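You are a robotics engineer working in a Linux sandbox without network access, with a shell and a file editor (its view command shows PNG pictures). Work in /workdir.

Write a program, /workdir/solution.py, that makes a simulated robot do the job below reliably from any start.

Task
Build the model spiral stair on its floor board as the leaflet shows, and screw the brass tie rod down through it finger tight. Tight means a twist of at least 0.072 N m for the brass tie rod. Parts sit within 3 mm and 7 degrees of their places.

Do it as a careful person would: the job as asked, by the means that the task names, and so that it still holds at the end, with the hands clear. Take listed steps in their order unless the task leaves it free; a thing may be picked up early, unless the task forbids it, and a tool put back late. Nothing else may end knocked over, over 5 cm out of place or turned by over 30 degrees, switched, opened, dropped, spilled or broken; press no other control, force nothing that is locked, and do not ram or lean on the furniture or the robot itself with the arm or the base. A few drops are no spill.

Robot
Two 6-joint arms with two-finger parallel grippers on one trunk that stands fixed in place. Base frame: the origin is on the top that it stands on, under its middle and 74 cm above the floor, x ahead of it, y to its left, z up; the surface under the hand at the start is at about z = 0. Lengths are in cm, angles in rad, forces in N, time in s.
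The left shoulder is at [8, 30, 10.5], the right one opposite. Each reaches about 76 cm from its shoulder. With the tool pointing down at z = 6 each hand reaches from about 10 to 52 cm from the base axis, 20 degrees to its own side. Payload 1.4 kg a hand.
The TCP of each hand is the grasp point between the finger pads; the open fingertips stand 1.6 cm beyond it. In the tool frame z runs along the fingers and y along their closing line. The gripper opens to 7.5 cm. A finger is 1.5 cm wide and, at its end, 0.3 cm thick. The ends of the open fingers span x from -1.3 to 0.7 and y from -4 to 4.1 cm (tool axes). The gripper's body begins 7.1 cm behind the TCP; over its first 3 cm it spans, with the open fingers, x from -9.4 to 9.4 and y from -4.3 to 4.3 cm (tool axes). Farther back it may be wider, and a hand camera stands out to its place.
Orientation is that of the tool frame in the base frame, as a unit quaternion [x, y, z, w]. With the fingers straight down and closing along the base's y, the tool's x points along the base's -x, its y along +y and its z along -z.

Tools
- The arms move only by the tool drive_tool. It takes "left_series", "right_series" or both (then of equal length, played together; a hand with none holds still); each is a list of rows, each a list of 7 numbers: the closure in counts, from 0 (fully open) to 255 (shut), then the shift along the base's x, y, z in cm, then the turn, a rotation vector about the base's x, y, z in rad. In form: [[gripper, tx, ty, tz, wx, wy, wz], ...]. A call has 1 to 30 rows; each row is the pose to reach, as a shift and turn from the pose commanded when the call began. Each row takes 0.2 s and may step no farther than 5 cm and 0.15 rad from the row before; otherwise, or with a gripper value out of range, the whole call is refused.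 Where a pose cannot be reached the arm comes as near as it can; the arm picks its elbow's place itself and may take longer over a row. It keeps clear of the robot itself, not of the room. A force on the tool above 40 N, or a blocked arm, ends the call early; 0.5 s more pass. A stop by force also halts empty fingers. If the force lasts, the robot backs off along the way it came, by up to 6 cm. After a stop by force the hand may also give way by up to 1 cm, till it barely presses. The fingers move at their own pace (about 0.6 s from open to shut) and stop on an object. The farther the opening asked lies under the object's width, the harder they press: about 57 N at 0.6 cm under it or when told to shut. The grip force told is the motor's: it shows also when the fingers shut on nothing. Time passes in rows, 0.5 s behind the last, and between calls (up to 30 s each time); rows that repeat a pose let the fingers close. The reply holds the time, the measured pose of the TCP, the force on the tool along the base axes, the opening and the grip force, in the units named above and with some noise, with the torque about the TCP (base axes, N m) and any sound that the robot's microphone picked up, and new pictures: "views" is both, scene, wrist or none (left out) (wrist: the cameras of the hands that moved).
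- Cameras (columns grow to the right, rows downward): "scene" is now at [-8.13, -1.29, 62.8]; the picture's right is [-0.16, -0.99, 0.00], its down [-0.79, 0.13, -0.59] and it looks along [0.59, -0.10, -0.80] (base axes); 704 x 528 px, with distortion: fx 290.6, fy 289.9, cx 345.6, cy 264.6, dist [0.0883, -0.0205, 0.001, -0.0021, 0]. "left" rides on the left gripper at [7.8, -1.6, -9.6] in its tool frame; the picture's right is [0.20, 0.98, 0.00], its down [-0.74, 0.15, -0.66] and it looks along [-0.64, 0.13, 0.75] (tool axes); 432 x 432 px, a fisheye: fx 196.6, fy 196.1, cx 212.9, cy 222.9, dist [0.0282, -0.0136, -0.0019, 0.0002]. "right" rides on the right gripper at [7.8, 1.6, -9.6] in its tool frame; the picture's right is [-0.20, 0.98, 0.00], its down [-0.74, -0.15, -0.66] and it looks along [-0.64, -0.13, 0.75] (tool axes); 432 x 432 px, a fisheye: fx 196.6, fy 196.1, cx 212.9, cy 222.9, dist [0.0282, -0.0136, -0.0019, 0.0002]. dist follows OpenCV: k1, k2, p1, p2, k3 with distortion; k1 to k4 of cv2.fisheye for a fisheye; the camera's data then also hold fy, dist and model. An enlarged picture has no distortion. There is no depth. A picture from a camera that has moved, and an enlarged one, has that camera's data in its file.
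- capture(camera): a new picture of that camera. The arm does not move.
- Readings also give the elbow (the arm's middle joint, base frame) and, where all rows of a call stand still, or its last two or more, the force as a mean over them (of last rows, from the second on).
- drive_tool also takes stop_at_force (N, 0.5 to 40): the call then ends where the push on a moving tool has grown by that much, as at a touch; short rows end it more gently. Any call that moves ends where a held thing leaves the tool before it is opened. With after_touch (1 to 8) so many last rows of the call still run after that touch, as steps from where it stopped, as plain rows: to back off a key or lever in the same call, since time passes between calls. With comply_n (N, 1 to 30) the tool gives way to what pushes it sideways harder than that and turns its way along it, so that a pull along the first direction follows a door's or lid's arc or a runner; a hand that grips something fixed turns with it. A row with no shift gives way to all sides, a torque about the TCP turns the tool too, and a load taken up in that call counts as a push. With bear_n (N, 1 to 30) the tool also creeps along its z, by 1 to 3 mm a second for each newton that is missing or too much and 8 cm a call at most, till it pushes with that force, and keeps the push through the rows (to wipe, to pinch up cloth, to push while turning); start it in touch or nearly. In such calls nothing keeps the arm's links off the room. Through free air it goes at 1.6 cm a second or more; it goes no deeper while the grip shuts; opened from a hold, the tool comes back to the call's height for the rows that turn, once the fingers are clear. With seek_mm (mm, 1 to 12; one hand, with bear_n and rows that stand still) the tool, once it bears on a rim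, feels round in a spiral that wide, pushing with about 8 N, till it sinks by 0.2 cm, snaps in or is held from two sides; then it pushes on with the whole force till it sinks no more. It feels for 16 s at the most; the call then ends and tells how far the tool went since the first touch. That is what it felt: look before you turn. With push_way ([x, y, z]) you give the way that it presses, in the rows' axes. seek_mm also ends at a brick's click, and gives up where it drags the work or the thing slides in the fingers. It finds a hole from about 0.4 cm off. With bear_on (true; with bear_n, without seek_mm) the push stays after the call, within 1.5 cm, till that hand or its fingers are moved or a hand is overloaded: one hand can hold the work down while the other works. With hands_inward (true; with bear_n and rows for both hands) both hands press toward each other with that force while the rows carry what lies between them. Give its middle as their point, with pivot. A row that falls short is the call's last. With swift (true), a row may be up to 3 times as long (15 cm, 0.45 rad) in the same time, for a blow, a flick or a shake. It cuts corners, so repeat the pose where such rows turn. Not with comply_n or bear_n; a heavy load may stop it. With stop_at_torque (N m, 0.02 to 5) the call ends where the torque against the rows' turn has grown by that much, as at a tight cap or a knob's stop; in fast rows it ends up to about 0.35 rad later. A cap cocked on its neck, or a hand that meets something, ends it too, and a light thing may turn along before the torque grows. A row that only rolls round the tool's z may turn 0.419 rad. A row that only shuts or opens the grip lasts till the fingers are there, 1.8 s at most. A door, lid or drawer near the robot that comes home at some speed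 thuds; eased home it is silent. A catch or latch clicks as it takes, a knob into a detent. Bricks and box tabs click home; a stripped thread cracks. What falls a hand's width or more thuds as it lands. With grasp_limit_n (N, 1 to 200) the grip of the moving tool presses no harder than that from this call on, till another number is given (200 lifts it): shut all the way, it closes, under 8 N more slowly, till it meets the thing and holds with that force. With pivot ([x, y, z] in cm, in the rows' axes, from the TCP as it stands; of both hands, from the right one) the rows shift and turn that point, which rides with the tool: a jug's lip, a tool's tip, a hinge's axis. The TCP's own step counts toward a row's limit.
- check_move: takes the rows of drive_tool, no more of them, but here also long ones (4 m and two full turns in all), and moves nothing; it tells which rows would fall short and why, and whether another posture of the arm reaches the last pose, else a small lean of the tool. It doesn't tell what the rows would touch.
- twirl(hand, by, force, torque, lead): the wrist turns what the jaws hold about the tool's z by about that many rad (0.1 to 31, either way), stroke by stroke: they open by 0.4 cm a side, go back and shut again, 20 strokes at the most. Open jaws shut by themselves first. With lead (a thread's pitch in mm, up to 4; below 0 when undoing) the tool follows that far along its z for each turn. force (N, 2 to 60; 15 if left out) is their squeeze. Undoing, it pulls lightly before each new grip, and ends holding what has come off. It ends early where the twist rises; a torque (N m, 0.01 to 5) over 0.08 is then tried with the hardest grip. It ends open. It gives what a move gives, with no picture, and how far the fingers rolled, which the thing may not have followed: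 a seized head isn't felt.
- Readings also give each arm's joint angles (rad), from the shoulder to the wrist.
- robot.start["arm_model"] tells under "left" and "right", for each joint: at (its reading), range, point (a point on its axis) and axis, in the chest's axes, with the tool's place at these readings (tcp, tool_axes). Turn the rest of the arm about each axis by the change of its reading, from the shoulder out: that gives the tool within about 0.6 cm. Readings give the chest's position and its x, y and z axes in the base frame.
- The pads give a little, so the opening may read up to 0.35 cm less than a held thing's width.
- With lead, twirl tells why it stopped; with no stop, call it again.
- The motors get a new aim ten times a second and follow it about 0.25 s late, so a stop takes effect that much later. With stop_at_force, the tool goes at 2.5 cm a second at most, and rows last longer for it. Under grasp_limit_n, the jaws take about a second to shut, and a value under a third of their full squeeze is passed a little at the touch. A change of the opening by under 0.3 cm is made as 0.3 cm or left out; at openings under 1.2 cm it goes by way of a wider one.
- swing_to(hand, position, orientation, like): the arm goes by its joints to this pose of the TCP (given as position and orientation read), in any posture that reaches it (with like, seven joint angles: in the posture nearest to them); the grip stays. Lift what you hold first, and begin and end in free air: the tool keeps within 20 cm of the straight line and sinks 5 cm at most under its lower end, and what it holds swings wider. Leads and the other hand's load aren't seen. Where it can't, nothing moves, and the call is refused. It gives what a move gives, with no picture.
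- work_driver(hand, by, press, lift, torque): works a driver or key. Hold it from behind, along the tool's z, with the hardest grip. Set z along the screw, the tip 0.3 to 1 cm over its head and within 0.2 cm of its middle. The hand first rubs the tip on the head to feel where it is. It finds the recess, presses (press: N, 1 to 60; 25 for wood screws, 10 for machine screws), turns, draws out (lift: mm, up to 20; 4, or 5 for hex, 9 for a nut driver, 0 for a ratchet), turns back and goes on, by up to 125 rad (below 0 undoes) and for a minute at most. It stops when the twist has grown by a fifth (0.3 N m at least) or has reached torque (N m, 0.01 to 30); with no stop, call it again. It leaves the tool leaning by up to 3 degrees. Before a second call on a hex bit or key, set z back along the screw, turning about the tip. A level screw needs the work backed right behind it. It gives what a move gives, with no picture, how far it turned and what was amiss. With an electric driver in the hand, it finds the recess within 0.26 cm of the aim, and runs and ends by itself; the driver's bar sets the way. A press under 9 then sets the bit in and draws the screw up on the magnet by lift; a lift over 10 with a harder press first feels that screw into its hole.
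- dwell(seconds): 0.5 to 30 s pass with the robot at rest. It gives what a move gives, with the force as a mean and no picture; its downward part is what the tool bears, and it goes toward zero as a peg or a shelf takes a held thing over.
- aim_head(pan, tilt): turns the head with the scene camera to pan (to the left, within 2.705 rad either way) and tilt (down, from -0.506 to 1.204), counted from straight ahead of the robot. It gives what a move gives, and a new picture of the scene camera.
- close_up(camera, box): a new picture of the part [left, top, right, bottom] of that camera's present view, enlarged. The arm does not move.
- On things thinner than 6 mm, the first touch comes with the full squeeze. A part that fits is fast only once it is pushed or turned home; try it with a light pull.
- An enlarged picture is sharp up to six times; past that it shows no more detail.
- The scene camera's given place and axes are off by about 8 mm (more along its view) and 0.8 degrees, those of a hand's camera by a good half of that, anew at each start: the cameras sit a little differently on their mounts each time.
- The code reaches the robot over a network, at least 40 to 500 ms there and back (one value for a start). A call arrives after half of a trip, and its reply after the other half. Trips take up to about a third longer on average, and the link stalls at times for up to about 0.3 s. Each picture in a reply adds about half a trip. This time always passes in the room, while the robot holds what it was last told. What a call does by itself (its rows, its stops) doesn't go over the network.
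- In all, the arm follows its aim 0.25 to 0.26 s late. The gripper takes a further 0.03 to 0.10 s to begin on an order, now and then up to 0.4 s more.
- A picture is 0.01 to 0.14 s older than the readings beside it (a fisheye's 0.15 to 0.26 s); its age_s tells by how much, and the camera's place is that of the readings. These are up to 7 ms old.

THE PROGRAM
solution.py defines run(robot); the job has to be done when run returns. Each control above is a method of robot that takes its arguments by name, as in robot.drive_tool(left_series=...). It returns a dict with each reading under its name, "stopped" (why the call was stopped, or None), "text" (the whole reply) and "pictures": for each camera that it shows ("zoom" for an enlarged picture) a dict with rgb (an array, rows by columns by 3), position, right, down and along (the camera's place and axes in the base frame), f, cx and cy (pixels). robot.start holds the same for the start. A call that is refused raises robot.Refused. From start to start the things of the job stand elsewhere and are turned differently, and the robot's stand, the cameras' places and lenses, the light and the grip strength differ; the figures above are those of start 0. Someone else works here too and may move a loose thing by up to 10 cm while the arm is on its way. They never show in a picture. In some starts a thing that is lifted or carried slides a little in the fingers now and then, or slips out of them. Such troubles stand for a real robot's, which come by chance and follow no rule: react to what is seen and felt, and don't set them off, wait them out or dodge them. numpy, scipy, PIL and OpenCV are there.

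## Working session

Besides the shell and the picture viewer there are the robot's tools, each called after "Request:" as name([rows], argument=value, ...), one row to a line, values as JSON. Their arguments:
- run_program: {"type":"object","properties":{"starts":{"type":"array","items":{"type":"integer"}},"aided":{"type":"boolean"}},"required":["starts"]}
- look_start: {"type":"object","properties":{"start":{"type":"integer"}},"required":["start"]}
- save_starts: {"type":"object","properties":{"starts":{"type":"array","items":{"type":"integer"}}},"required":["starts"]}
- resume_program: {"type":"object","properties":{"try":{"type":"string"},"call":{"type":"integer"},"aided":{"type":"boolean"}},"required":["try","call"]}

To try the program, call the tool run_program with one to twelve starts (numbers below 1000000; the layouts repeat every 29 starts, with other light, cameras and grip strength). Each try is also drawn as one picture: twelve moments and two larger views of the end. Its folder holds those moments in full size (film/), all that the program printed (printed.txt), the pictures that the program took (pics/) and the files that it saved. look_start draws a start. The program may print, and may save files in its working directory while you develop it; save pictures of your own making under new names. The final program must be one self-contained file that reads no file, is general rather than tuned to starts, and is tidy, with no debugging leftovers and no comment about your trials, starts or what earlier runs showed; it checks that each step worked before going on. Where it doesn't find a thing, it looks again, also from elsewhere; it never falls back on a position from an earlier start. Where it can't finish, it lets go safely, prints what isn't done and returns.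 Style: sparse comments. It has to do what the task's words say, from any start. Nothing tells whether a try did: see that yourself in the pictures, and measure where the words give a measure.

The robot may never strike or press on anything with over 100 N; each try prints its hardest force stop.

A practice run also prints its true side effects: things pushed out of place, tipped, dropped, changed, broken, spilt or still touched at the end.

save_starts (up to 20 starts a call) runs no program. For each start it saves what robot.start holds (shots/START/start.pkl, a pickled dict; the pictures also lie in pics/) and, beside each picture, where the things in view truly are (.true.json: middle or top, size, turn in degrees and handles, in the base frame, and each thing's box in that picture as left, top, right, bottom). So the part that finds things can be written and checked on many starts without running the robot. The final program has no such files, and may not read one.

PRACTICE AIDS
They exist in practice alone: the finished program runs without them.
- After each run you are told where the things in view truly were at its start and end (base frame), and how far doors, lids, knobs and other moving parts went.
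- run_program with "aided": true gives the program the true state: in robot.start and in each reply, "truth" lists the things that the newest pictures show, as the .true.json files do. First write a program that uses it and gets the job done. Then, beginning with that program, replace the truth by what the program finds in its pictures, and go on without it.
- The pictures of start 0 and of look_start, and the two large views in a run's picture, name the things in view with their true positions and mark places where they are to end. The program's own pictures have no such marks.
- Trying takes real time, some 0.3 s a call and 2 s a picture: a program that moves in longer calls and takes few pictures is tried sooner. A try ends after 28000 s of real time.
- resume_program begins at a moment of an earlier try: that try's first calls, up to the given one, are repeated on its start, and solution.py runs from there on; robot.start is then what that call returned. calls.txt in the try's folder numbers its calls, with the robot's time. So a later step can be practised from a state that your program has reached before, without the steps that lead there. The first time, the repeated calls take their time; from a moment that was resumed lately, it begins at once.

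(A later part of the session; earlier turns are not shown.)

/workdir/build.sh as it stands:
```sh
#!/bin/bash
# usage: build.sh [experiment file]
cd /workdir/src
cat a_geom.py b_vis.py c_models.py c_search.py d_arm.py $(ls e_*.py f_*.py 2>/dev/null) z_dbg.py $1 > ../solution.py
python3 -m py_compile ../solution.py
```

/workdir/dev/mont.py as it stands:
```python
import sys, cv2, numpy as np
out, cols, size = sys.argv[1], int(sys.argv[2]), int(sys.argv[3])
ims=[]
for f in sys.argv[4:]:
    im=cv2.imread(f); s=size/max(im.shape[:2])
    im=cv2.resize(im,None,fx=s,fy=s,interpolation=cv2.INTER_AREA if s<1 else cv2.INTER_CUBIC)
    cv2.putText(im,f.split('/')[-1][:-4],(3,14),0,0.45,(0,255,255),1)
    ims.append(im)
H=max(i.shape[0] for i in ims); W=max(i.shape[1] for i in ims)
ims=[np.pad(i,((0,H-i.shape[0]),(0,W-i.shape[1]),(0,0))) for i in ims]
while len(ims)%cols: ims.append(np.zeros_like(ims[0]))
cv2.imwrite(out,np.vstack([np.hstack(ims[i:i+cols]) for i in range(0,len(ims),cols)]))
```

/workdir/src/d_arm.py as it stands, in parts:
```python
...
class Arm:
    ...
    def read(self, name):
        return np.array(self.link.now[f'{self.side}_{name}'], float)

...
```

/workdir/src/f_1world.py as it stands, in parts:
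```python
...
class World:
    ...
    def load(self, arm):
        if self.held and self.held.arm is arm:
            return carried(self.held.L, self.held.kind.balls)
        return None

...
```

View /tmp/w/m.png

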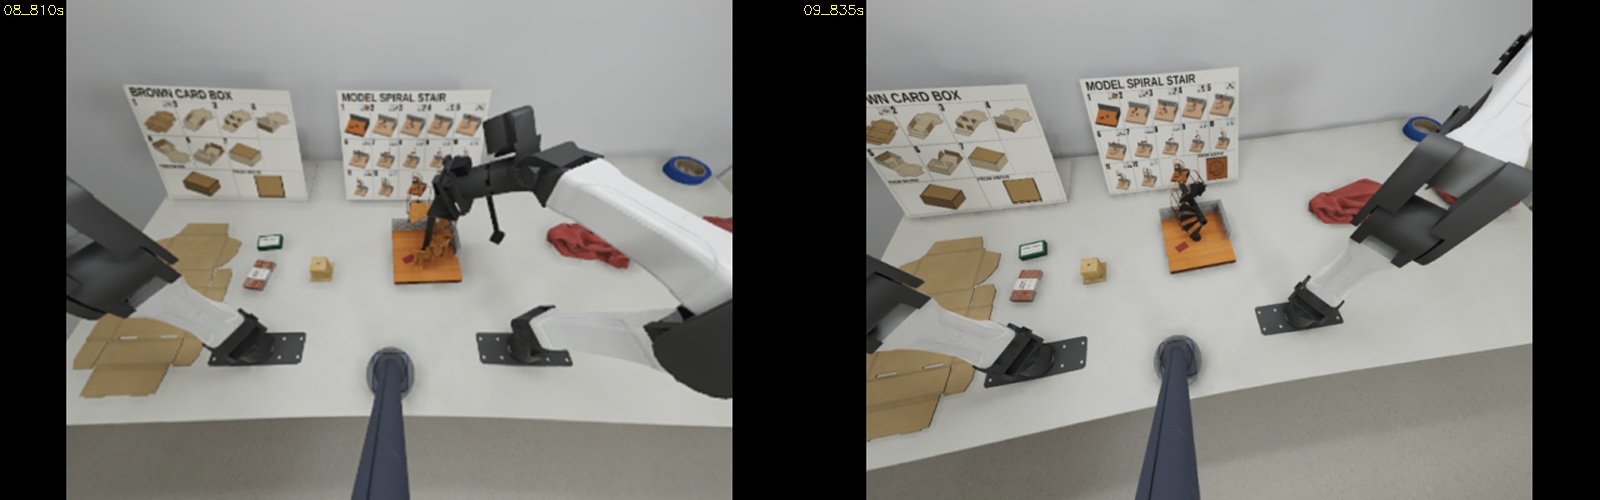

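```bash
cd /workdir; cat > src/x_exp14.py <<'E'
def run(robot):
    log,_=pickle.load(open('/workdir/runs/023_start9/data.pkl','rb'))
    def look(tag):
        r=robot.close_up(camera='scene',box=[310,170,460,283])
        cv2.imwrite(f'e_{tag}.png',r['pictures']['zoom']['rgb'][:,:,::-1])
        r2=robot.capture(camera='right')
        cv2.imwrite(f'h_{tag}.png',r2['pictures']['right']['rgb'][:,:,::-1])
        print(tag,r2.get('t'),[(t['name'][-7:],np.round(t['centre'],2).tolist(),t.get('yaw')) for t in r.get('truth',[]) if t['name'] in('brass tie rod','stair landing')])
    look('564')
    for i in range(565,570):
        name,args,rep=log[i-1]
        if name=='check_move': continue
        getattr(robot,name)(**args)
        look(str(i))
        if i in (566,567):
            robot.dwell(seconds=5); look(f'{i}b')
E
./build.sh x_exp14.py
```

```text
(no output)
```

Request:
resume_program(try="023_start9", call=564, aided=true)

```text
start 9: the program ran to its end; ended at 834 s after 20 calls; force stops 0; side effects: none; picture: runs/024_start9/film.png
truly, at the start (base frame, cm): stair floor board middle [31.1, -9.3, 3.2], turned -88.0 degrees; stair tread middle [26.2, 8.7, 3.3], turned 179.0 degrees; stair tread middle [20.1, -28.9, 3.3], turned 88.0 degrees; stair tread middle [15.8, -16.3, 3.3], turned -61.0 degrees; stair tread middle [46.0, -16.9, 3.3], turned -15.0 degrees; stair tread middle [15.2, 16.3, 3.3], turned 65.0 degrees; stair tread middle [31.6, -33.6, 3.3], turned -36.0 degrees; stair tread middle [45.0, 5.5, 3.3], turned 5.0 degrees; stair tread middle [33.3, -24.8, 3.3], turned -20.0 degrees; stair tread middle [41.9, 15.7, 3.3], turned -74.0 degrees; stair landing middle [48.6, -28.1, 3.4], turned -112.0 degrees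; brass tie rod middle [25.4, 19.1, 9.6], turned 90.0 degrees; fire log pack middle [35.0, 35.0, 0.9], turned -82.0 degrees; brick panel pack middle [24.5, 35.0, 0.8], turned -10.0 degrees; brown card box right lid wing middle [32.5, 45.9, 0.2], turned to 0.0 degrees (shut 90.0, open 0.0); brown card box right back ear middle [23.8, 44.8, 0.2], turned to 0.0 degrees (shut 90.0, open 0.0)
truly, at the end (base frame, cm): stair floor board middle [31.0, -9.3, 3.2], turned -88.0 degrees; stair tread middle [30.4, -0.3, 6.2], turned -152.0 degrees; stair tread middle [33.0, 2.9, 6.7], turned -16.0 degrees; stair tread middle [33.8, 4.7, 6.0], turned -3.0 degrees; stair tread middle [29.4, -1.5, 4.9], turned -171.0 degrees; stair tread middle [32.1, 10.0, 4.0], turned 33.0 degrees; stair tread middle [30.6, 11.6, 4.1], turned 131.0 degrees; stair tread middle [33.3, 8.3, 4.5], turned 16.0 degrees; stair tread middle [33.9, 6.5, 5.0], turned 4.0 degrees; stair tread middle [31.8, 1.2, 6.8], turned -64.0 degrees; stair landing middle [27.9, 12.6, 6.1], turned 167.0 degrees; brass tie rod middle [31.4, 4.2, 5.0], turned 180.0 degrees; brown card box back wall middle [23.8, 55.0, 0.2], turned to -0.0 degrees (shut 90.0, open 0.0); brown card box middle [14.8, 55.0, 0.2], turned -90.0 degrees; brown card box right back ear middle [23.8, 44.8, 0.2], turned to 0.0 degrees (shut 90.0, open 0.0); brown card box lid middle [32.3, 55.0, 0.2], turned to -0.0 degrees (shut 90.0, open 0.0)
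truly, parts that move: brown card box right lid wing turns from 90 (shut) to 0 (open) degrees: 0 at the start, 0 to 0 on the way, 0 at the end; brown card box right back ear turns from 90 (shut) to 0 (open) degrees: 0 at the start, 0 to 0 on the way, 0 at the end; brown card box back wall turns from 90 (shut) to 0 (open) degrees: -0 at the start, -0 to -0 on the way, -0 at the end; brown card box lid turns from 90 (shut) to 0 (open) degrees: -0 at the start, -0 to -0 on the way, -0 at the end
564 None [('landing', [30.6, -6.1, 19.9], 62.0), ('tie rod', [31.0, -9.3, 12.4], 114.0)]
565 None [('landing', [29.6, -5.1, 20.1], 64.0), ('tie rod', [30.8, -8.9, 12.1], 104.0)]
566 None [('landing', [25.2, -3.0, 18.7], 75.0), ('tie rod', [28.7, -7.7, 12.1], 120.0)]
566b None [('landing', [25.1, -3.0, 18.7], 75.0), ('tie rod', [28.7, -7.7, 12.1], 121.0)]
567 None [('landing', [27.9, 12.6, 6.1], 167.0), ('tie rod', [31.4, 4.2, 5.0], 180.0)]
567b None [('landing', [27.9, 12.6, 6.1], 167.0), ('tie rod', [31.4, 4.2, 5.0], 180.0)]
569 None [('landing', [27.9, 12.6, 6.1], 167.0), ('tie rod', [31.4, 4.2, 5.0], 180.0)]
```

```bash
cd /workdir; python3 dev/mont.py /tmp/w/m.png 3 600 runs/024_start9/e_564.png runs/024_start9/e_565.png runs/024_start9/e_566.png runs/024_start9/h_564.png runs/024_start9/h_565.png runs/024_start9/h_566.png
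```

```text
(no output)
```

View /tmp/w/m.png

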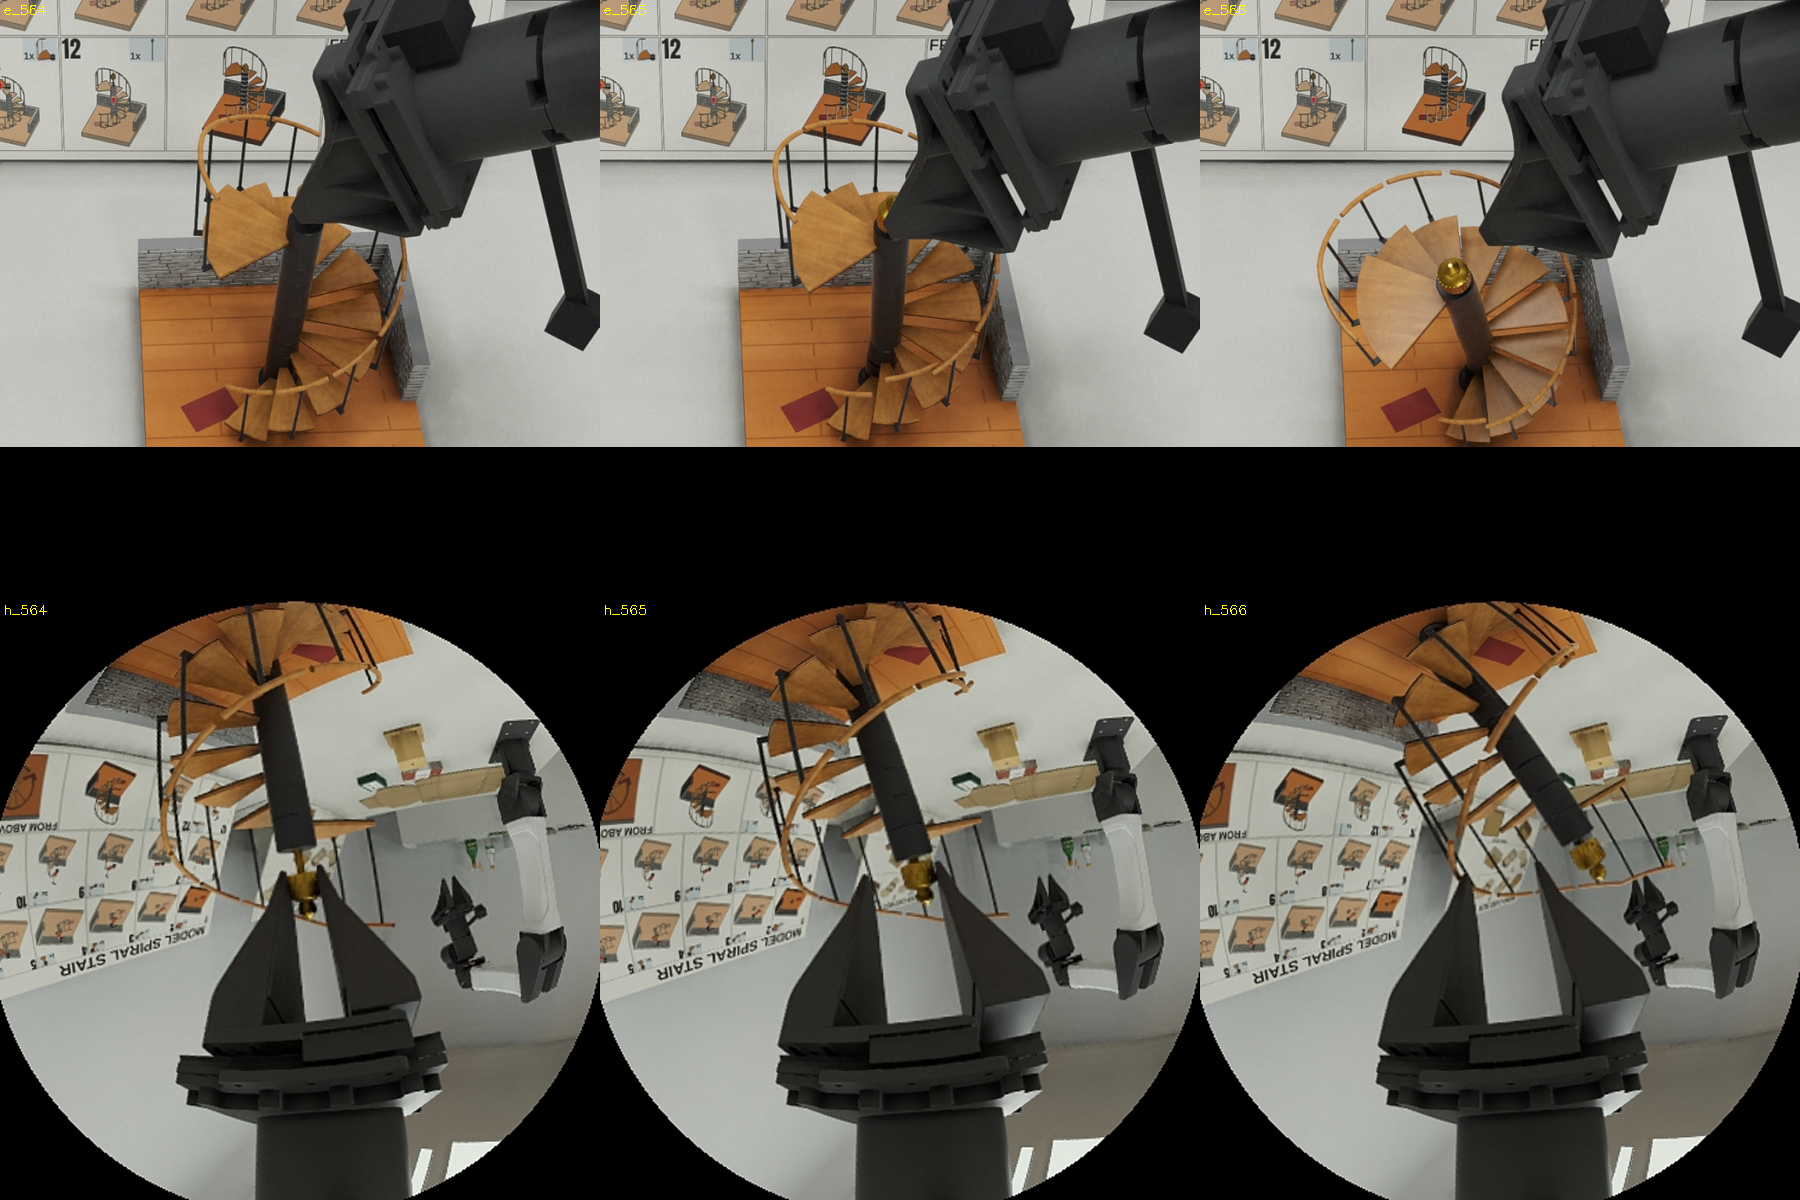

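```bash
cd /workdir; python3 - <<'E'
import cv2,numpy as np
ims=[]
for t in ('564','565','566'):
    im=cv2.imread(f'runs/024_start9/e_{t}.png'); print(im.shape)
    ims.append(cv2.resize(np.clip(im[330:528,230:470].astype(float)*1.5,0,255).astype(np.uint8),None,fx=2.5,fy=2.5,interpolation=cv2.INTER_CUBIC))
hs=[]
for t in ('564','565','566'):
    im=cv2.imread(f'runs/024_start9/h_{t}.png')
    hs.append(cv2.resize(np.clip(im[0:160,110:270].astype(float)*1.5,0,255).astype(np.uint8),(600,600),interpolation=cv2.INTER_CUBIC))
cv2.imwrite('/tmp/w/m.png',np.vstack([np.hstack(ims),np.hstack(hs)]))
E
grep -n "SEATED\|   top " runs/023_start9/log.txt | grep SEATED; grep -n "sight: part" runs/023_start9/log.txt | cut -c1-120 | head -24
```

```text
(525, 704, 3)
(525, 704, 3)
(525, 704, 3)
76:[57 74s] SEATED 0 -0.1
119:[95 133s] SEATED 1 0.177
266:[205 289s] SEATED 2 -0.469
333:[259 370s] SEATED 3 0.25
359:[288 413s] SEATED 4 -0.138
387:[316 452s] SEATED 5 0.096
423:[353 506s] SEATED 6 0.103
469:[396 572s] SEATED 7 0.117
526:[443 638s] SEATED 8 -0.179
576:[485 707s] SEATED 9 0.03
64:[43 59s] sight: part in seat [-7.15 12.53 60.86 -0.55  1.59 -0.45] 0.892 0.946 innov [ 8.38 -3.13 -0.43 -0.62 -0.64 -
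68:[48 66s] sight: part in seat [-1.38 -0.25  8.5  -0.04  0.2   0.2 ] 0.895 0.954 innov [ 0.86 -1.02 -0.02  0.02 -0.07  
72:[51 69s] sight: part in seat [-0.42 -0.57  8.3  -0.02 -0.05  0.32] 0.885 0.956 innov [ 0.22  0.53  0.16  0.   -0.01  
74:[54 72s] sight: part in seat [ 0.06  0.22  0.89 -0.03 -0.94 -0.69] 0.892 0.978 innov [ 0.39  0.23 -0.15  0.32  0.13 -
75:[57 74s] sight: part in seat [ 0.28  0.19 -0.86 -0.1  -0.14 -0.36] 0.915 0.977 innov [ 0.1  -0.23 -0.18 -0.1  -0.09 -
100:[79 112s] sight: part in seat [ 0.34 15.61 47.31 -0.27 -0.77 -0.38] 0.923 0.935 innov [-0.19 -1.08  0.51 -0.24  0.2 
112:[88 125s] sight: part in seat [ 0.02 -0.66  8.36  0.14  0.29  0.  ] 0.959 0.915 innov [ 0.32 -0.14 -0.31 -0.07  0.04
116:[92 130s] sight: part in seat [ 0.1   0.08 -0.13  0.37 -0.3  -0.57] 0.955 0.916 innov [-0.3   0.28  0.44  0.4   0.03
118:[95 133s] sight: part in seat [ 0.25  0.15 -0.06  0.18 -0.33  0.19] 0.961 0.92 innov [-0.12  0.16 -0.03 -0.14  0.02 
146:[121 179s] sight: part in seat [-3.52 14.62 31.89 -0.04  1.12  0.57] 0.815 0.825 innov [ 4.38  1.07 -4.41  1.09 -0.3
158:[129 190s] sight: part in seat [-0.35 -0.29  9.69 -0.15 -1.09 -0.86] 0.887 0.812 innov [ 0.19 -0.34 -0.41 -0.32 -0.1
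162:[133 195s] sight: part in seat [ 0.09  0.15  4.41 -0.28 -1.14 -0.36] 0.84 0.843 innov [ 1.07  0.13  0.4  -0.07 -0.11
172:[139 203s] sight: part in seat [-1.03 -0.57  8.81  0.43 -0.9  -0.63] 0.863 0.861 innov [ 0.65  0.4  -0.38  0.03  0.1
176:[143 208s] sight: part in seat [-0.61 -0.66  5.38  0.33 -0.93 -0.23] 0.855 0.859 innov [-0.09  0.27  0.31 -0.06 -0.0
189:[151 219s] sight: part in seat [ 0.5   0.3   8.94  0.49  0.79 -1.26] 0.855 0.877 innov [-0.26 -0.02 -0.25  0.07  0.1
193:[155 224s] sight: part in seat [ 0.61  0.26  4.29  0.44  0.75 -0.57] 0.841 0.848 innov [-0.73 -0.56  0.33 -0.07 -0.0
206:[163 235s] sight: part in seat [ 0.68 -0.65  7.17  0.31  0.7  -0.71] 0.827 0.88 innov [-0.35 -0.12 -0.5   0.07  0.04
218:[170 244s] sight: part in seat [-0.09  0.42  9.02  0.44  0.89 -0.98] 0.857 0.875 innov [ 0.21  0.05  0.07 -0.03 -0.0
222:[174 249s] sight: part in seat [ 0.23  0.3   4.31  0.33  0.87 -0.22] 0.829 0.836 innov [ 0.16 -0.08  0.18  0.03 -0.0
232:[180 257s] sight: part in seat [-1.51 -1.49  9.4   0.22 -0.04 -0.77] 0.848 0.87 innov [ 0.08 -0.04 -0.05 -0.07  0.01
241:[185 263s] sight: part in seat [-0.97 -1.04  8.29  0.22 -0.2  -0.72] 0.849 0.861 innov [ 0.09  0.27 -0.09  0.13  0.0
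246:[190 270s] sight: part in seat [-0.68 -1.55  5.41  0.16 -0.33 -0.45] 0.821 0.86 innov [-0.55 -0.73  0.21 -0.13 -0.06
259:[198 281s] sight: part in seat [ 0.71  0.7   7.68 -0.43 -0.79 -1.28] 0.861 0.849 innov [-0.11  0.44 -0.06  0.06 -0.0
263:[202 286s] sight: part in seat [ 0.71  0.25  1.49 -0.42 -0.74 -0.19] 0.831 0.84 innov [-0.07 -0.17  0.    0.06  0.09
```

View /tmp/w/m.png

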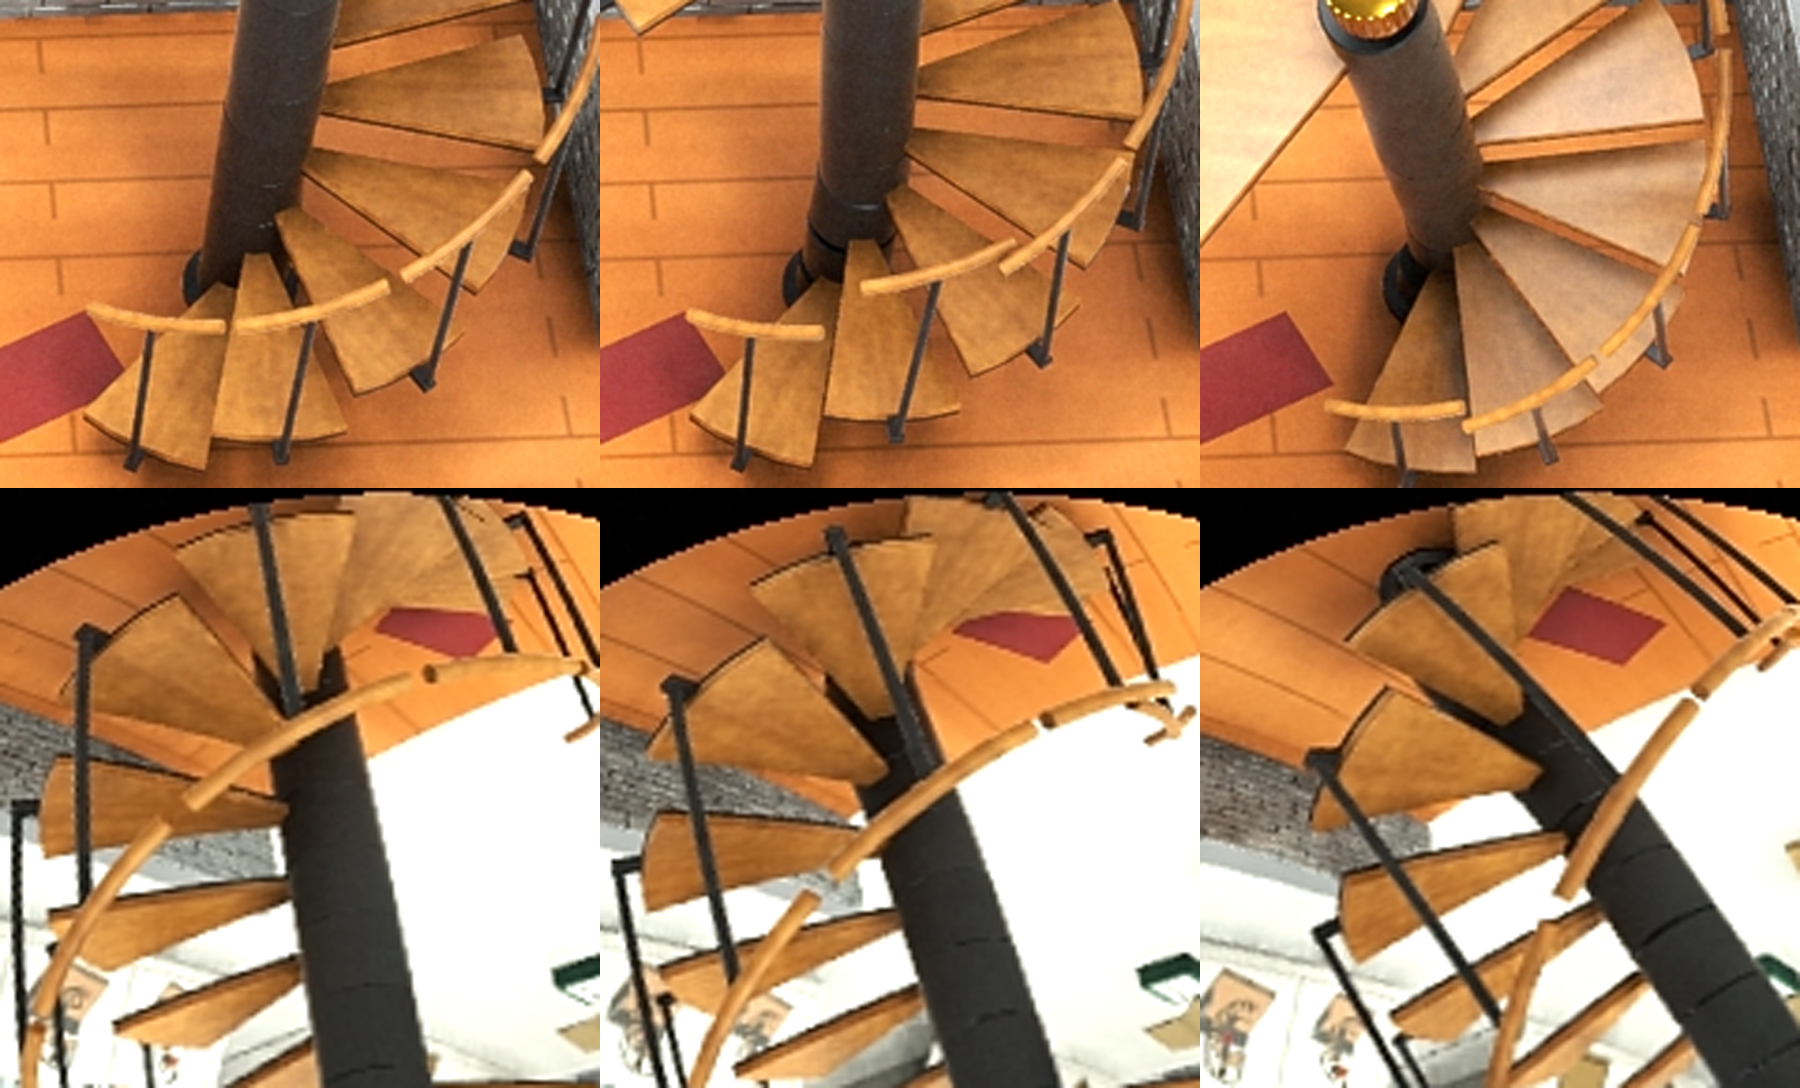

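```bash
cd /workdir; grep -h "thread 3\.[0-9]* " runs/023_start*/log.txt runs/022*/log.txt | cut -c1-200; cat > src/x_exp14.py <<'E'
def run(robot):
    import fcntl
    with open('/tmp/w/variant','r+') as f:
        fcntl.flock(f,fcntl.LOCK_EX); v=int(f.read()); f.seek(0); f.write(str(v+1)); f.flush()
    print('variant',v)
    def look(tag):
        r=robot.close_up(camera='scene',box=[310,170,460,283])
        cv2.imwrite(f'e_{tag}.png',r['pictures']['zoom']['rgb'][:,:,::-1])
        print(tag,[(t['name'][-7:],np.round(t['centre'],2).tolist(),t.get('yaw')) for t in r.get('truth',[]) if t['name'] in('brass tie rod','stair landing')])
    def go(g,dz=0,n=2,**k):
        r=robot.drive_tool(right_series=[[g,0,0,dz*(i+1)/n,0,0,0] for i in range(n)],**k)
        print('   gap',r['right_finger_gap'],r['right_gripper_force'],r['right_position'],r['right_contact_force'],r.get('stopped'))
    look('0')
    if v==0:
        go(187,grasp_limit_n=30); look('1'); robot.dwell(seconds=2); look('2'); go(143); look('3')
    if v==1:
        for i in range(5):
            go(255,-0.4); look(f'd{i}')
        go(187,grasp_limit_n=30); look('1'); go(143); look('3')
    if v==2:
        for f in (8,4,2,1):
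            go(255,grasp_limit_n=f); look(f'f{f}')
        go(187); look('1'); go(143); look('3')
    if v==3:
        go(143,grasp_limit_n=30); look('1'); robot.dwell(seconds=2); look('2')
E
./build.sh x_exp14.py; echo -n 0 > /tmp/w/variant
```

```text
[589 708s] thread 3.65 3.275 lean [ 2.27  0.49 -0.   -0.74  1.06  0.  ] steer [2.03 3.22 0.   0.17 0.64 0.  ] slip [-0.1  -0.01 -0.  ] 0.821 F [ 0.4 -0.3  0.8]
[802 1141s] thread 3.65 3.773 lean [ 0.19 -0.14 -0.   -0.11  0.07 -0.  ] steer [0.27 1.01 0.   0.47 0.51 0.  ] slip [-0.19 -0.    0.06] 0.784 F [-0.8 -0.1 -1. ]
[514 584s] thread 3.65 3.856 lean [-0.12 -0.77 -0.    0.05 -0.47 -0.  ] steer [2.14 0.95 0.   0.3  0.83 0.  ] slip [-0.12 -0.01  0.05] 0.682 F [-0.9  0.  -0.3]
[761 1040s] thread 3.65 3.783 lean [-0.02 -0.01 -0.    0.06  0.04 -0.  ] steer [ 0.43 -0.05  0.    0.61  0.55  0.  ] slip [-0.11 -0.   -0.02] 0.791 F [0.9 0.6 0.9]
[594 735s] thread 3.65 3.603 lean [ 0.95 -0.04 -0.    0.43 -1.06 -0.  ] steer [ 0.82 -0.17  0.   -0.69  1.07  0.  ] slip [-0.15  0.03 -0.04] 0.67 F [ 0.4 -1.7  0.9]
[682 906s] thread 3.65 3.895 lean [ 0.11 -0.5  -0.    0.11 -0.29  0.  ] steer [ 0.32  2.46  0.   -0.03  0.63  0.  ] slip [-0.03 -0.01  0.04] 0.831 F [-0.2  0.1  0.4]
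[593 874s] thread 3.65 3.51 lean [ 0.24 -0.22 -0.   -0.06  0.07 -0.  ] steer [2.59 3.03 0.   0.4  0.14 0.  ] slip [-0.1   0.05 -0.05] 0.866 F [1.9 1.1 0.2]
[804 945s] thread 3.65 3.899 lean [ 0.18  0.25 -0.   -0.06 -0.11 -0.  ] steer [-0.3  -1.03  0.    0.09  0.76  0.  ] slip [-0.06  0.01 -0.03] 0.839 F [-0.5  0.   1.4]
[564 804s] thread 3.65 3.546 lean [-0.29 -0.72 -0.    0.28 -0.01  0.  ] steer [ 0.28  0.47  0.   -0.31  0.4   0.  ] slip [-0.33 -0.05  0.03] 0.818 F [ 0.8 -1.  -0.3]
```

Request:
resume_program(try="023_start9", call=564, aided=true)

```text
start 9: the program ran to its end; ended at 813 s after 7 calls; force stops 0; side effects: none; picture: runs/025_start9/film.png
truly, at the start (base frame, cm): stair floor board middle [31.1, -9.3, 3.2], turned -88.0 degrees; stair tread middle [26.2, 8.7, 3.3], turned 179.0 degrees; stair tread middle [20.1, -28.9, 3.3], turned 88.0 degrees; stair tread middle [15.8, -16.3, 3.3], turned -61.0 degrees; stair tread middle [46.0, -16.9, 3.3], turned -15.0 degrees; stair tread middle [15.2, 16.3, 3.3], turned 65.0 degrees; stair tread middle [31.6, -33.6, 3.3], turned -36.0 degrees; stair tread middle [45.0, 5.5, 3.3], turned 5.0 degrees; stair tread middle [33.3, -24.8, 3.3], turned -20.0 degrees; stair tread middle [41.9, 15.7, 3.3], turned -74.0 degrees; stair landing middle [48.6, -28.1, 3.4], turned -112.0 degrees; brass tie rod middle [25.4, 19.1, 9.6], turned 90.0 degrees; fire log pack middle [35.0, 35.0, 0.9], turned -82.0 degrees; brick panel pack middle [24.5, 35.0, 0.8], turned -10.0 degrees; brown card box right lid wing middle [32.5, 45.9, 0.2], turned to 0.0 degrees (shut 90.0, open 0.0); brown card box right back ear middle [23.8, 44.8, 0.2], turned to 0.0 degrees (shut 90.0, open 0.0)
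truly, at the end (base frame, cm): stair floor board middle [31.1, -9.3, 3.2], turned -88.0 degrees; stair tread middle [28.4, -9.4, 8.0], turned -178.0 degrees; stair tread middle [29.8, -11.6, 10.9], turned -118.0 degrees; stair tread middle [31.1, -11.9, 12.4], turned -88.0 degrees; stair tread middle [28.8, -8.1, 6.5], turned 152.0 degrees; stair tread middle [33.7, -9.2, 16.9], turned 2.0 degrees; stair tread middle [33.3, -7.9, 18.4], turned 32.0 degrees; stair tread middle [33.4, -10.5, 15.4], turned -28.0 degrees; stair tread middle [32.4, -11.5, 13.9], turned -58.0 degrees; stair tread middle [28.9, -10.7, 9.5], turned -148.0 degrees; stair landing middle [30.6, -6.1, 20.0], turned 62.0 degrees; brass tie rod middle [31.1, -9.3, 11.7], turned 108.0 degrees; brown card box back wall middle [23.8, 55.0, 0.2], turned to -0.0 degrees (shut 90.0, open 0.0); brown card box middle [14.8, 55.0, 0.2], turned -90.0 degrees; brown card box right back ear middle [23.8, 44.8, 0.2], turned to 0.0 degrees (shut 90.0, open 0.0); brown card box lid middle [32.3, 55.0, 0.2], turned to -0.0 degrees (shut 90.0, open 0.0)
truly, parts that move: brown card box right lid wing turns from 90 (shut) to 0 (open) degrees: 0 at the start, 0 to 0 on the way, 0 at the end; brown card box right back ear turns from 90 (shut) to 0 (open) degrees: 0 at the start, 0 to 0 on the way, 0 at the end; brown card box back wall turns from 90 (shut) to 0 (open) degrees: -0 at the start, -0 to -0 on the way, -0 at the end; brown card box lid turns from 90 (shut) to 0 (open) degrees: -0 at the start, -0 to -0 on the way, -0 at the end
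variant 0
0 [('landing', [30.6, -6.1, 19.9], 62.0), ('tie rod', [31.0, -9.3, 12.4], 114.0)]
   gap 2.0 0.1 [30.62, -9.59, 20.97] [-1.5, -0.7, -0.6] None
1 [('landing', [30.6, -6.1, 20.0], 62.0), ('tie rod', [31.1, -9.3, 11.7], 108.0)]
2 [('landing', [30.6, -6.1, 20.0], 62.0), ('tie rod', [31.1, -9.3, 11.7], 108.0)]
   gap 3.29 0.0 [30.62, -9.58, 20.97] [-0.5, -0.7, -1.4] None
3 [('landing', [30.6, -6.1, 20.0], 62.0), ('tie rod', [31.1, -9.3, 11.7], 108.0)]
```

Request:
resume_program(try="023_start9", call=564, aided=true)

```text
start 9: the program ran to its end; ended at 819 s after 15 calls; force stops 0; side effects: none; picture: runs/026_start9/film.png
truly, at the start (base frame, cm): stair floor board middle [31.1, -9.3, 3.2], turned -88.0 degrees; stair tread middle [26.2, 8.7, 3.3], turned 179.0 degrees; stair tread middle [20.1, -28.9, 3.3], turned 88.0 degrees; stair tread middle [15.8, -16.3, 3.3], turned -61.0 degrees; stair tread middle [46.0, -16.9, 3.3], turned -15.0 degrees; stair tread middle [15.2, 16.3, 3.3], turned 65.0 degrees; stair tread middle [31.6, -33.6, 3.3], turned -36.0 degrees; stair tread middle [45.0, 5.5, 3.3], turned 5.0 degrees; stair tread middle [33.3, -24.8, 3.3], turned -20.0 degrees; stair tread middle [41.9, 15.7, 3.3], turned -74.0 degrees; stair landing middle [48.6, -28.1, 3.4], turned -112.0 degrees; brass tie rod middle [25.4, 19.1, 9.6], turned 90.0 degrees; fire log pack middle [35.0, 35.0, 0.9], turned -82.0 degrees; brick panel pack middle [24.5, 35.0, 0.8], turned -10.0 degrees; brown card box right lid wing middle [32.5, 45.9, 0.2], turned to 0.0 degrees (shut 90.0, open 0.0); brown card box right back ear middle [23.8, 44.8, 0.2], turned to 0.0 degrees (shut 90.0, open 0.0)
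truly, at the end (base frame, cm): stair floor board middle [31.1, -9.3, 3.2], turned -88.0 degrees; stair tread middle [28.5, -9.4, 8.0], turned -178.0 degrees; stair tread middle [29.9, -11.6, 10.9], turned -118.0 degrees; stair tread middle [31.2, -11.9, 12.4], turned -88.0 degrees; stair tread middle [28.8, -8.1, 6.5], turned 152.0 degrees; stair tread middle [33.7, -9.2, 16.9], turned 2.0 degrees; stair tread middle [33.3, -7.9, 18.4], turned 32.0 degrees; stair tread middle [33.4, -10.5, 15.4], turned -28.0 degrees; stair tread middle [32.5, -11.5, 13.9], turned -58.0 degrees; stair tread middle [28.9, -10.6, 9.5], turned -148.0 degrees; stair landing middle [30.6, -6.1, 20.0], turned 63.0 degrees; brass tie rod middle [31.1, -9.3, 11.7], turned 112.0 degrees; brown card box back wall middle [23.8, 55.0, 0.2], turned to -0.0 degrees (shut 90.0, open 0.0); brown card box middle [14.8, 55.0, 0.2], turned -90.0 degrees; brown card box right back ear middle [23.8, 44.8, 0.2], turned to 0.0 degrees (shut 90.0, open 0.0); brown card box lid middle [32.3, 55.0, 0.2], turned to -0.0 degrees (shut 90.0, open 0.0)
truly, parts that move: brown card box right lid wing turns from 90 (shut) to 0 (open) degrees: 0 at the start, 0 to 0 on the way, 0 at the end; brown card box right back ear turns from 90 (shut) to 0 (open) degrees: 0 at the start, 0 to 0 on the way, 0 at the end; brown card box back wall turns from 90 (shut) to 0 (open) degrees: -0 at the start, -0 to -0 on the way, -0 at the end; brown card box lid turns from 90 (shut) to 0 (open) degrees: -0 at the start, -0 to -0 on the way, -0 at the end
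variant 1
0 [('landing', [30.6, -6.1, 19.9], 62.0), ('tie rod', [31.0, -9.3, 12.4], 114.0)]
   gap 1.49 16.3 [30.6, -9.58, 20.95] [0.9, -0.8, 2.3] None
d0 [('landing', [30.6, -6.1, 19.9], 62.0), ('tie rod', [31.0, -9.3, 12.4], 114.0)]
   gap 1.49 16.4 [30.62, -9.58, 20.58] [1.2, 0.0, 3.2] None
d1 [('landing', [30.6, -6.1, 19.9], 62.0), ('tie rod', [31.0, -9.3, 12.1], 114.0)]
   gap 1.49 16.5 [30.71, -9.59, 20.25] [0.8, -3.0, 4.6] None
d2 [('landing', [30.6, -6.1, 20.0], 63.0), ('tie rod', [31.1, -9.3, 11.7], 112.0)]
   gap 1.49 16.8 [30.7, -9.6, 20.23] [0.7, -1.9, 6.2] None
d3 [('landing', [30.6, -6.1, 20.0], 63.0), ('tie rod', [31.1, -9.3, 11.7], 112.0)]
   gap 1.49 16.2 [30.7, -9.61, 20.21] [-1.0, -1.7, 7.3] None
d4 [('landing', [30.6, -6.1, 20.0], 63.0), ('tie rod', [31.1, -9.3, 11.7], 112.0)]
   gap 2.0 0.1 [30.76, -9.65, 20.28] [-0.1, -0.6, 0.5] None
1 [('landing', [30.6, -6.1, 20.0], 63.0), ('tie rod', [31.1, -9.3, 11.7], 112.0)]
   gap 3.29 0.0 [30.76, -9.65, 20.28] [-0.1, 0.1, 0.2] None
3 [('landing', [30.6, -6.1, 20.0], 63.0), ('tie rod', [31.1, -9.3, 11.7], 112.0)]
```

Request:
resume_program(try="023_start9", call=564, aided=true)

```text
start 9: the program ran to its end; ended at 817 s after 13 calls; force stops 0; side effects: none; picture: runs/027_start9/film.png
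truly, at the start (base frame, cm): stair floor board middle [31.1, -9.3, 3.2], turned -88.0 degrees; stair tread middle [26.2, 8.7, 3.3], turned 179.0 degrees; stair tread middle [20.1, -28.9, 3.3], turned 88.0 degrees; stair tread middle [15.8, -16.3, 3.3], turned -61.0 degrees; stair tread middle [46.0, -16.9, 3.3], turned -15.0 degrees; stair tread middle [15.2, 16.3, 3.3], turned 65.0 degrees; stair tread middle [31.6, -33.6, 3.3], turned -36.0 degrees; stair tread middle [45.0, 5.5, 3.3], turned 5.0 degrees; stair tread middle [33.3, -24.8, 3.3], turned -20.0 degrees; stair tread middle [41.9, 15.7, 3.3], turned -74.0 degrees; stair landing middle [48.6, -28.1, 3.4], turned -112.0 degrees; brass tie rod middle [25.4, 19.1, 9.6], turned 90.0 degrees; fire log pack middle [35.0, 35.0, 0.9], turned -82.0 degrees; brick panel pack middle [24.5, 35.0, 0.8], turned -10.0 degrees; brown card box right lid wing middle [32.5, 45.9, 0.2], turned to 0.0 degrees (shut 90.0, open 0.0); brown card box right back ear middle [23.8, 44.8, 0.2], turned to 0.0 degrees (shut 90.0, open 0.0)
truly, at the end (base frame, cm): stair floor board middle [31.1, -9.3, 3.2], turned -88.0 degrees; stair tread middle [28.5, -9.4, 8.0], turned -178.0 degrees; stair tread middle [29.9, -11.6, 10.9], turned -118.0 degrees; stair tread middle [31.1, -11.9, 12.4], turned -88.0 degrees; stair tread middle [28.8, -8.1, 6.5], turned 152.0 degrees; stair tread middle [33.6, -9.1, 16.9], turned 2.0 degrees; stair tread middle [33.2, -7.8, 18.4], turned 33.0 degrees; stair tread middle [33.3, -10.5, 15.4], turned -28.0 degrees; stair tread middle [32.4, -11.5, 13.9], turned -58.0 degrees; stair tread middle [28.9, -10.7, 9.5], turned -148.0 degrees; stair landing middle [30.5, -6.1, 20.0], turned 65.0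 degrees; brass tie rod middle [31.1, -9.3, 11.7], turned 106.0 degrees; brown card box back wall middle [23.8, 55.0, 0.2], turned to -0.0 degrees (shut 90.0, open 0.0); brown card box middle [14.8, 55.0, 0.2], turned -90.0 degrees; brown card box right back ear middle [23.8, 44.8, 0.2], turned to 0.0 degrees (shut 90.0, open 0.0); brown card box lid middle [32.3, 55.0, 0.2], turned to -0.0 degrees (shut 90.0, open 0.0)
truly, parts that move: brown card box right lid wing turns from 90 (shut) to 0 (open) degrees: 0 at the start, 0 to 0 on the way, 0 at the end; brown card box right back ear turns from 90 (shut) to 0 (open) degrees: 0 at the start, 0 to 0 on the way, 0 at the end; brown card box back wall turns from 90 (shut) to 0 (open) degrees: -0 at the start, -0 to -0 on the way, -0 at the end; brown card box lid turns from 90 (shut) to 0 (open) degrees: -0 at the start, -0 to -0 on the way, -0 at the end
variant 2
0 [('landing', [30.6, -6.1, 19.9], 62.0), ('tie rod', [31.0, -9.3, 12.4], 114.0)]
   gap 1.51 7.4 [30.62, -9.59, 20.96] [-1.4, -0.7, -0.7] None
f8 [('landing', [30.6, -6.1, 19.9], 62.0), ('tie rod', [31.0, -9.3, 12.4], 114.0)]
   gap 1.51 7.5 [30.62, -9.59, 20.96] [-0.1, -1.1, 0.0] None
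f4 [('landing', [30.6, -6.1, 19.9], 62.0), ('tie rod', [31.0, -9.3, 12.4], 114.0)]
   gap 1.51 5.9 [30.62, -9.59, 20.96] [-0.4, -0.7, -1.6] None
f2 [('landing', [30.6, -6.1, 19.9], 62.0), ('tie rod', [31.0, -9.3, 12.4], 114.0)]
   gap 1.54 5.7 [30.62, -9.58, 20.96] [0.1, -0.3, -0.2] None
f1 [('landing', [30.6, -6.1, 19.9], 62.0), ('tie rod', [31.0, -9.3, 12.4], 114.0)]
   gap 2.02 0.1 [30.62, -9.58, 20.96] [-1.0, 0.1, 0.4] None
1 [('landing', [30.5, -6.1, 20.0], 65.0), ('tie rod', [31.1, -9.3, 11.7], 106.0)]
   gap 3.32 0.1 [30.62, -9.58, 20.96] [-0.5, -0.9, 0.1] None
3 [('landing', [30.5, -6.1, 20.0], 65.0), ('tie rod', [31.1, -9.3, 11.7], 106.0)]
```

Request:
resume_program(try="023_start9", call=564, aided=true)

```text
start 9: the program ran to its end; ended at 812 s after 5 calls; force stops 0; side effects: none; picture: runs/028_start9/film.png
truly, at the start (base frame, cm): stair floor board middle [31.1, -9.3, 3.2], turned -88.0 degrees; stair tread middle [26.2, 8.7, 3.3], turned 179.0 degrees; stair tread middle [20.1, -28.9, 3.3], turned 88.0 degrees; stair tread middle [15.8, -16.3, 3.3], turned -61.0 degrees; stair tread middle [46.0, -16.9, 3.3], turned -15.0 degrees; stair tread middle [15.2, 16.3, 3.3], turned 65.0 degrees; stair tread middle [31.6, -33.6, 3.3], turned -36.0 degrees; stair tread middle [45.0, 5.5, 3.3], turned 5.0 degrees; stair tread middle [33.3, -24.8, 3.3], turned -20.0 degrees; stair tread middle [41.9, 15.7, 3.3], turned -74.0 degrees; stair landing middle [48.6, -28.1, 3.4], turned -112.0 degrees; brass tie rod middle [25.4, 19.1, 9.6], turned 90.0 degrees; fire log pack middle [35.0, 35.0, 0.9], turned -82.0 degrees; brick panel pack middle [24.5, 35.0, 0.8], turned -10.0 degrees; brown card box right lid wing middle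 [32.5, 45.9, 0.2], turned to 0.0 degrees (shut 90.0, open 0.0); brown card box right back ear middle [23.8, 44.8, 0.2], turned to 0.0 degrees (shut 90.0, open 0.0)
truly, at the end (base frame, cm): stair floor board middle [31.1, -9.3, 3.2], turned -88.0 degrees; stair tread middle [28.4, -9.4, 8.0], turned -178.0 degrees; stair tread middle [29.8, -11.6, 10.9], turned -118.0 degrees; stair tread middle [31.1, -11.9, 12.4], turned -88.0 degrees; stair tread middle [28.8, -8.1, 6.5], turned 152.0 degrees; stair tread middle [33.7, -9.2, 16.9], turned 2.0 degrees; stair tread middle [33.3, -7.9, 18.4], turned 32.0 degrees; stair tread middle [33.4, -10.5, 15.4], turned -28.0 degrees; stair tread middle [32.4, -11.5, 13.9], turned -58.0 degrees; stair tread middle [28.9, -10.7, 9.5], turned -148.0 degrees; stair landing middle [30.6, -6.1, 20.0], turned 62.0 degrees; brass tie rod middle [31.1, -9.3, 11.7], turned 108.0 degrees; brown card box back wall middle [23.8, 55.0, 0.2], turned to -0.0 degrees (shut 90.0, open 0.0); brown card box middle [14.8, 55.0, 0.2], turned -90.0 degrees; brown card box right back ear middle [23.8, 44.8, 0.2], turned to 0.0 degrees (shut 90.0, open 0.0); brown card box lid middle [32.3, 55.0, 0.2], turned to -0.0 degrees (shut 90.0, open 0.0)
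truly, parts that move: brown card box right lid wing turns from 90 (shut) to 0 (open) degrees: 0 at the start, 0 to 0 on the way, 0 at the end; brown card box right back ear turns from 90 (shut) to 0 (open) degrees: 0 at the start, 0 to 0 on the way, 0 at the end; brown card box back wall turns from 90 (shut) to 0 (open) degrees: -0 at the start, -0 to -0 on the way, -0 at the end; brown card box lid turns from 90 (shut) to 0 (open) degrees: -0 at the start, -0 to -0 on the way, -0 at the end
variant 3
0 [('landing', [30.6, -6.1, 19.9], 62.0), ('tie rod', [31.0, -9.3, 12.4], 114.0)]
   gap 3.29 0.1 [30.62, -9.59, 20.97] [-1.5, -0.7, -0.6] None
1 [('landing', [30.6, -6.1, 20.0], 62.0), ('tie rod', [31.1, -9.3, 11.7], 108.0)]
2 [('landing', [30.6, -6.1, 20.0], 62.0), ('tie rod', [31.1, -9.3, 11.7], 108.0)]
```

```bash
cd /workdir; grep -v "settle\|pulse" runs/021_start9/log.txt | grep -n "thread\|SETBACK\|knob\|turn plan" | cut -c1-220 | tail -14; echo; for r in 019_start1 019_start3 020_start2 020_start4 021_start5 021_start6 021_start7 021_start10; do grep -h "\] thread [0-9]" runs/$r/log.txt | tail -1 | cut -c1-200; done
```

```text
372:[482 724s] thread 8.337 8.342 lean [ 0.22 -0.27 -0.   -0.03 -0.04  0.  ] steer [-0.64  0.57  0.    0.1  -0.02  0.  ] slip [-0.12  0.01  0.02] 0.868 F [ 2.2 -0.9  2.2]
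374:[486 729s] thread 5.837 5.888 lean [ 0.42 -0.34 -0.   -0.12 -0.08  0.  ] steer [-0.79  0.76  0.    0.11  0.    0.  ] slip [-0.08  0.01  0.05] 0.856 F [ 0.2  1.  -1.5]
376:[490 734s] thread 3.337 3.487 lean [ 0.42  0.58 -0.   -0.54  0.12  0.  ] steer [-1.08  0.99  0.    0.17  0.05  0.  ] slip [-0.09 -0.01  0.03] 0.837 F [ 0.9 -0.2  0.6]
378:[494 737s] thread 2.95 3.169 lean [ 0.52 -0.25 -0.   -0.06  0.17  0.  ] steer [-1.38  0.59  0.    0.44 -0.02  0.  ] slip [-0.07  0.04  0.05] 0.708 F [ 1.8 -0.3  1.2]
381:[498 747s] turn plan -3.988 right 0.5 [100.   0.]
383:[501 752s] sight knob [ 0.01 -0.    0.61] in hand [-0.23  1.52  5.76] 0.637 0.899 innov [  5.35 -12.49  -0.29   5.29   3.71   1.88]
384:[504 756s] sight knob [0.01 0.   0.57] in hand [ 0.85 -0.31  2.06] 0.662 0.884 innov [-0.08  2.88  5.09  0.7  -0.14  0.18]
385:[507 761s] sight knob [ 0.   -0.    0.31] in hand [0.16 0.2  2.05] 0.559 0.234 innov [-3.08 -2.18  1.2   0.19  0.   -0.28]
386:[507 761s] SETBACK the knob is not to be seen sight_knob:2093 < screw:2114 < advance:2157 < work:2188
472:[549 843s] SETBACK no tread is to be seen choose:1515 < step:1760 < advance:2153 < work:2188
536:[578 904s] SETBACK no tread is to be seen choose:1515 < step:1760 < advance:2153 < work:2188
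594:[606 968s] SETBACK no tread is to be seen choose:1515 < step:1760 < advance:2153 < work:2188
645:[633 1021s] SETBACK no tread is to be seen choose:1515 < step:1760 < advance:2153 < work:2188
702:[663 1089s] SETBACK no tread is to be seen choose:1515 < step:1760 < advance:2153 < work:2188

[616 854s] thread 2.95 2.872 lean [ 0.21 -0.58 -0.    0.08 -0.25  0.  ] steer [-0.55  0.28  0.    0.16 -0.1   0.  ] slip [-0.09 -0.02  0.01] 0.822 F [-1.7 -1.1 -0.4]
[505 785s] thread 3.096 3.05 lean [ 0.35  0.    0.    0.24  0.12 -0.  ] steer [-1.48 -1.15  0.   -0.03 -0.32  0.  ] slip [-0.08  0.04  0.05] 0.645 F [ 1.2 -0.4  0.8]
[544 688s] thread 3.02 3.15 lean [0. 0. 0. 0. 0. 0.] steer [-4.01  0.53  0.    0.16 -0.18  0.  ] slip [-0.06 -0.11  0.07] 0.698 F [-0.9  0.5  0.9]
[493 628s] thread 3.498 3.262 lean [ 0.47 -0.51 -0.    0.31  0.07 -0.  ] steer [ 0.23  1.92  0.   -0.41  0.03  0.  ] slip [-0.07  0.01 -0.19] 0.824 F [-2.   0.4 -1.9]
[487 661s] thread 3.036 3.058 lean [ 1.81  0.31 -0.   -0.15  2.54  0.  ] steer [1.47 3.08 0.   0.42 0.23 0.  ] slip [-0.07  0.13  0.08] 0.802 F [-0.5  0.9 -0.8]
[508 640s] thread 3.077 3.117 lean [ 0.24 -0.99 -0.    0.29 -0.42 -0.  ] steer [-1.11  2.26  0.   -0.04  0.23  0.  ] slip [-0.08  0.03  0.01] 0.815 F [-0.2  0.   0.1]
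[477 618s] thread 3.279 3.183 lean [ 0.37 -0.04 -0.    0.25  0.26  0.  ] steer [ 0.75 -1.26  0.    0.15 -0.04  0.  ] slip [0.01 0.03 0.07] 0.774 F [ 1.4 -1.2  0.6]
```

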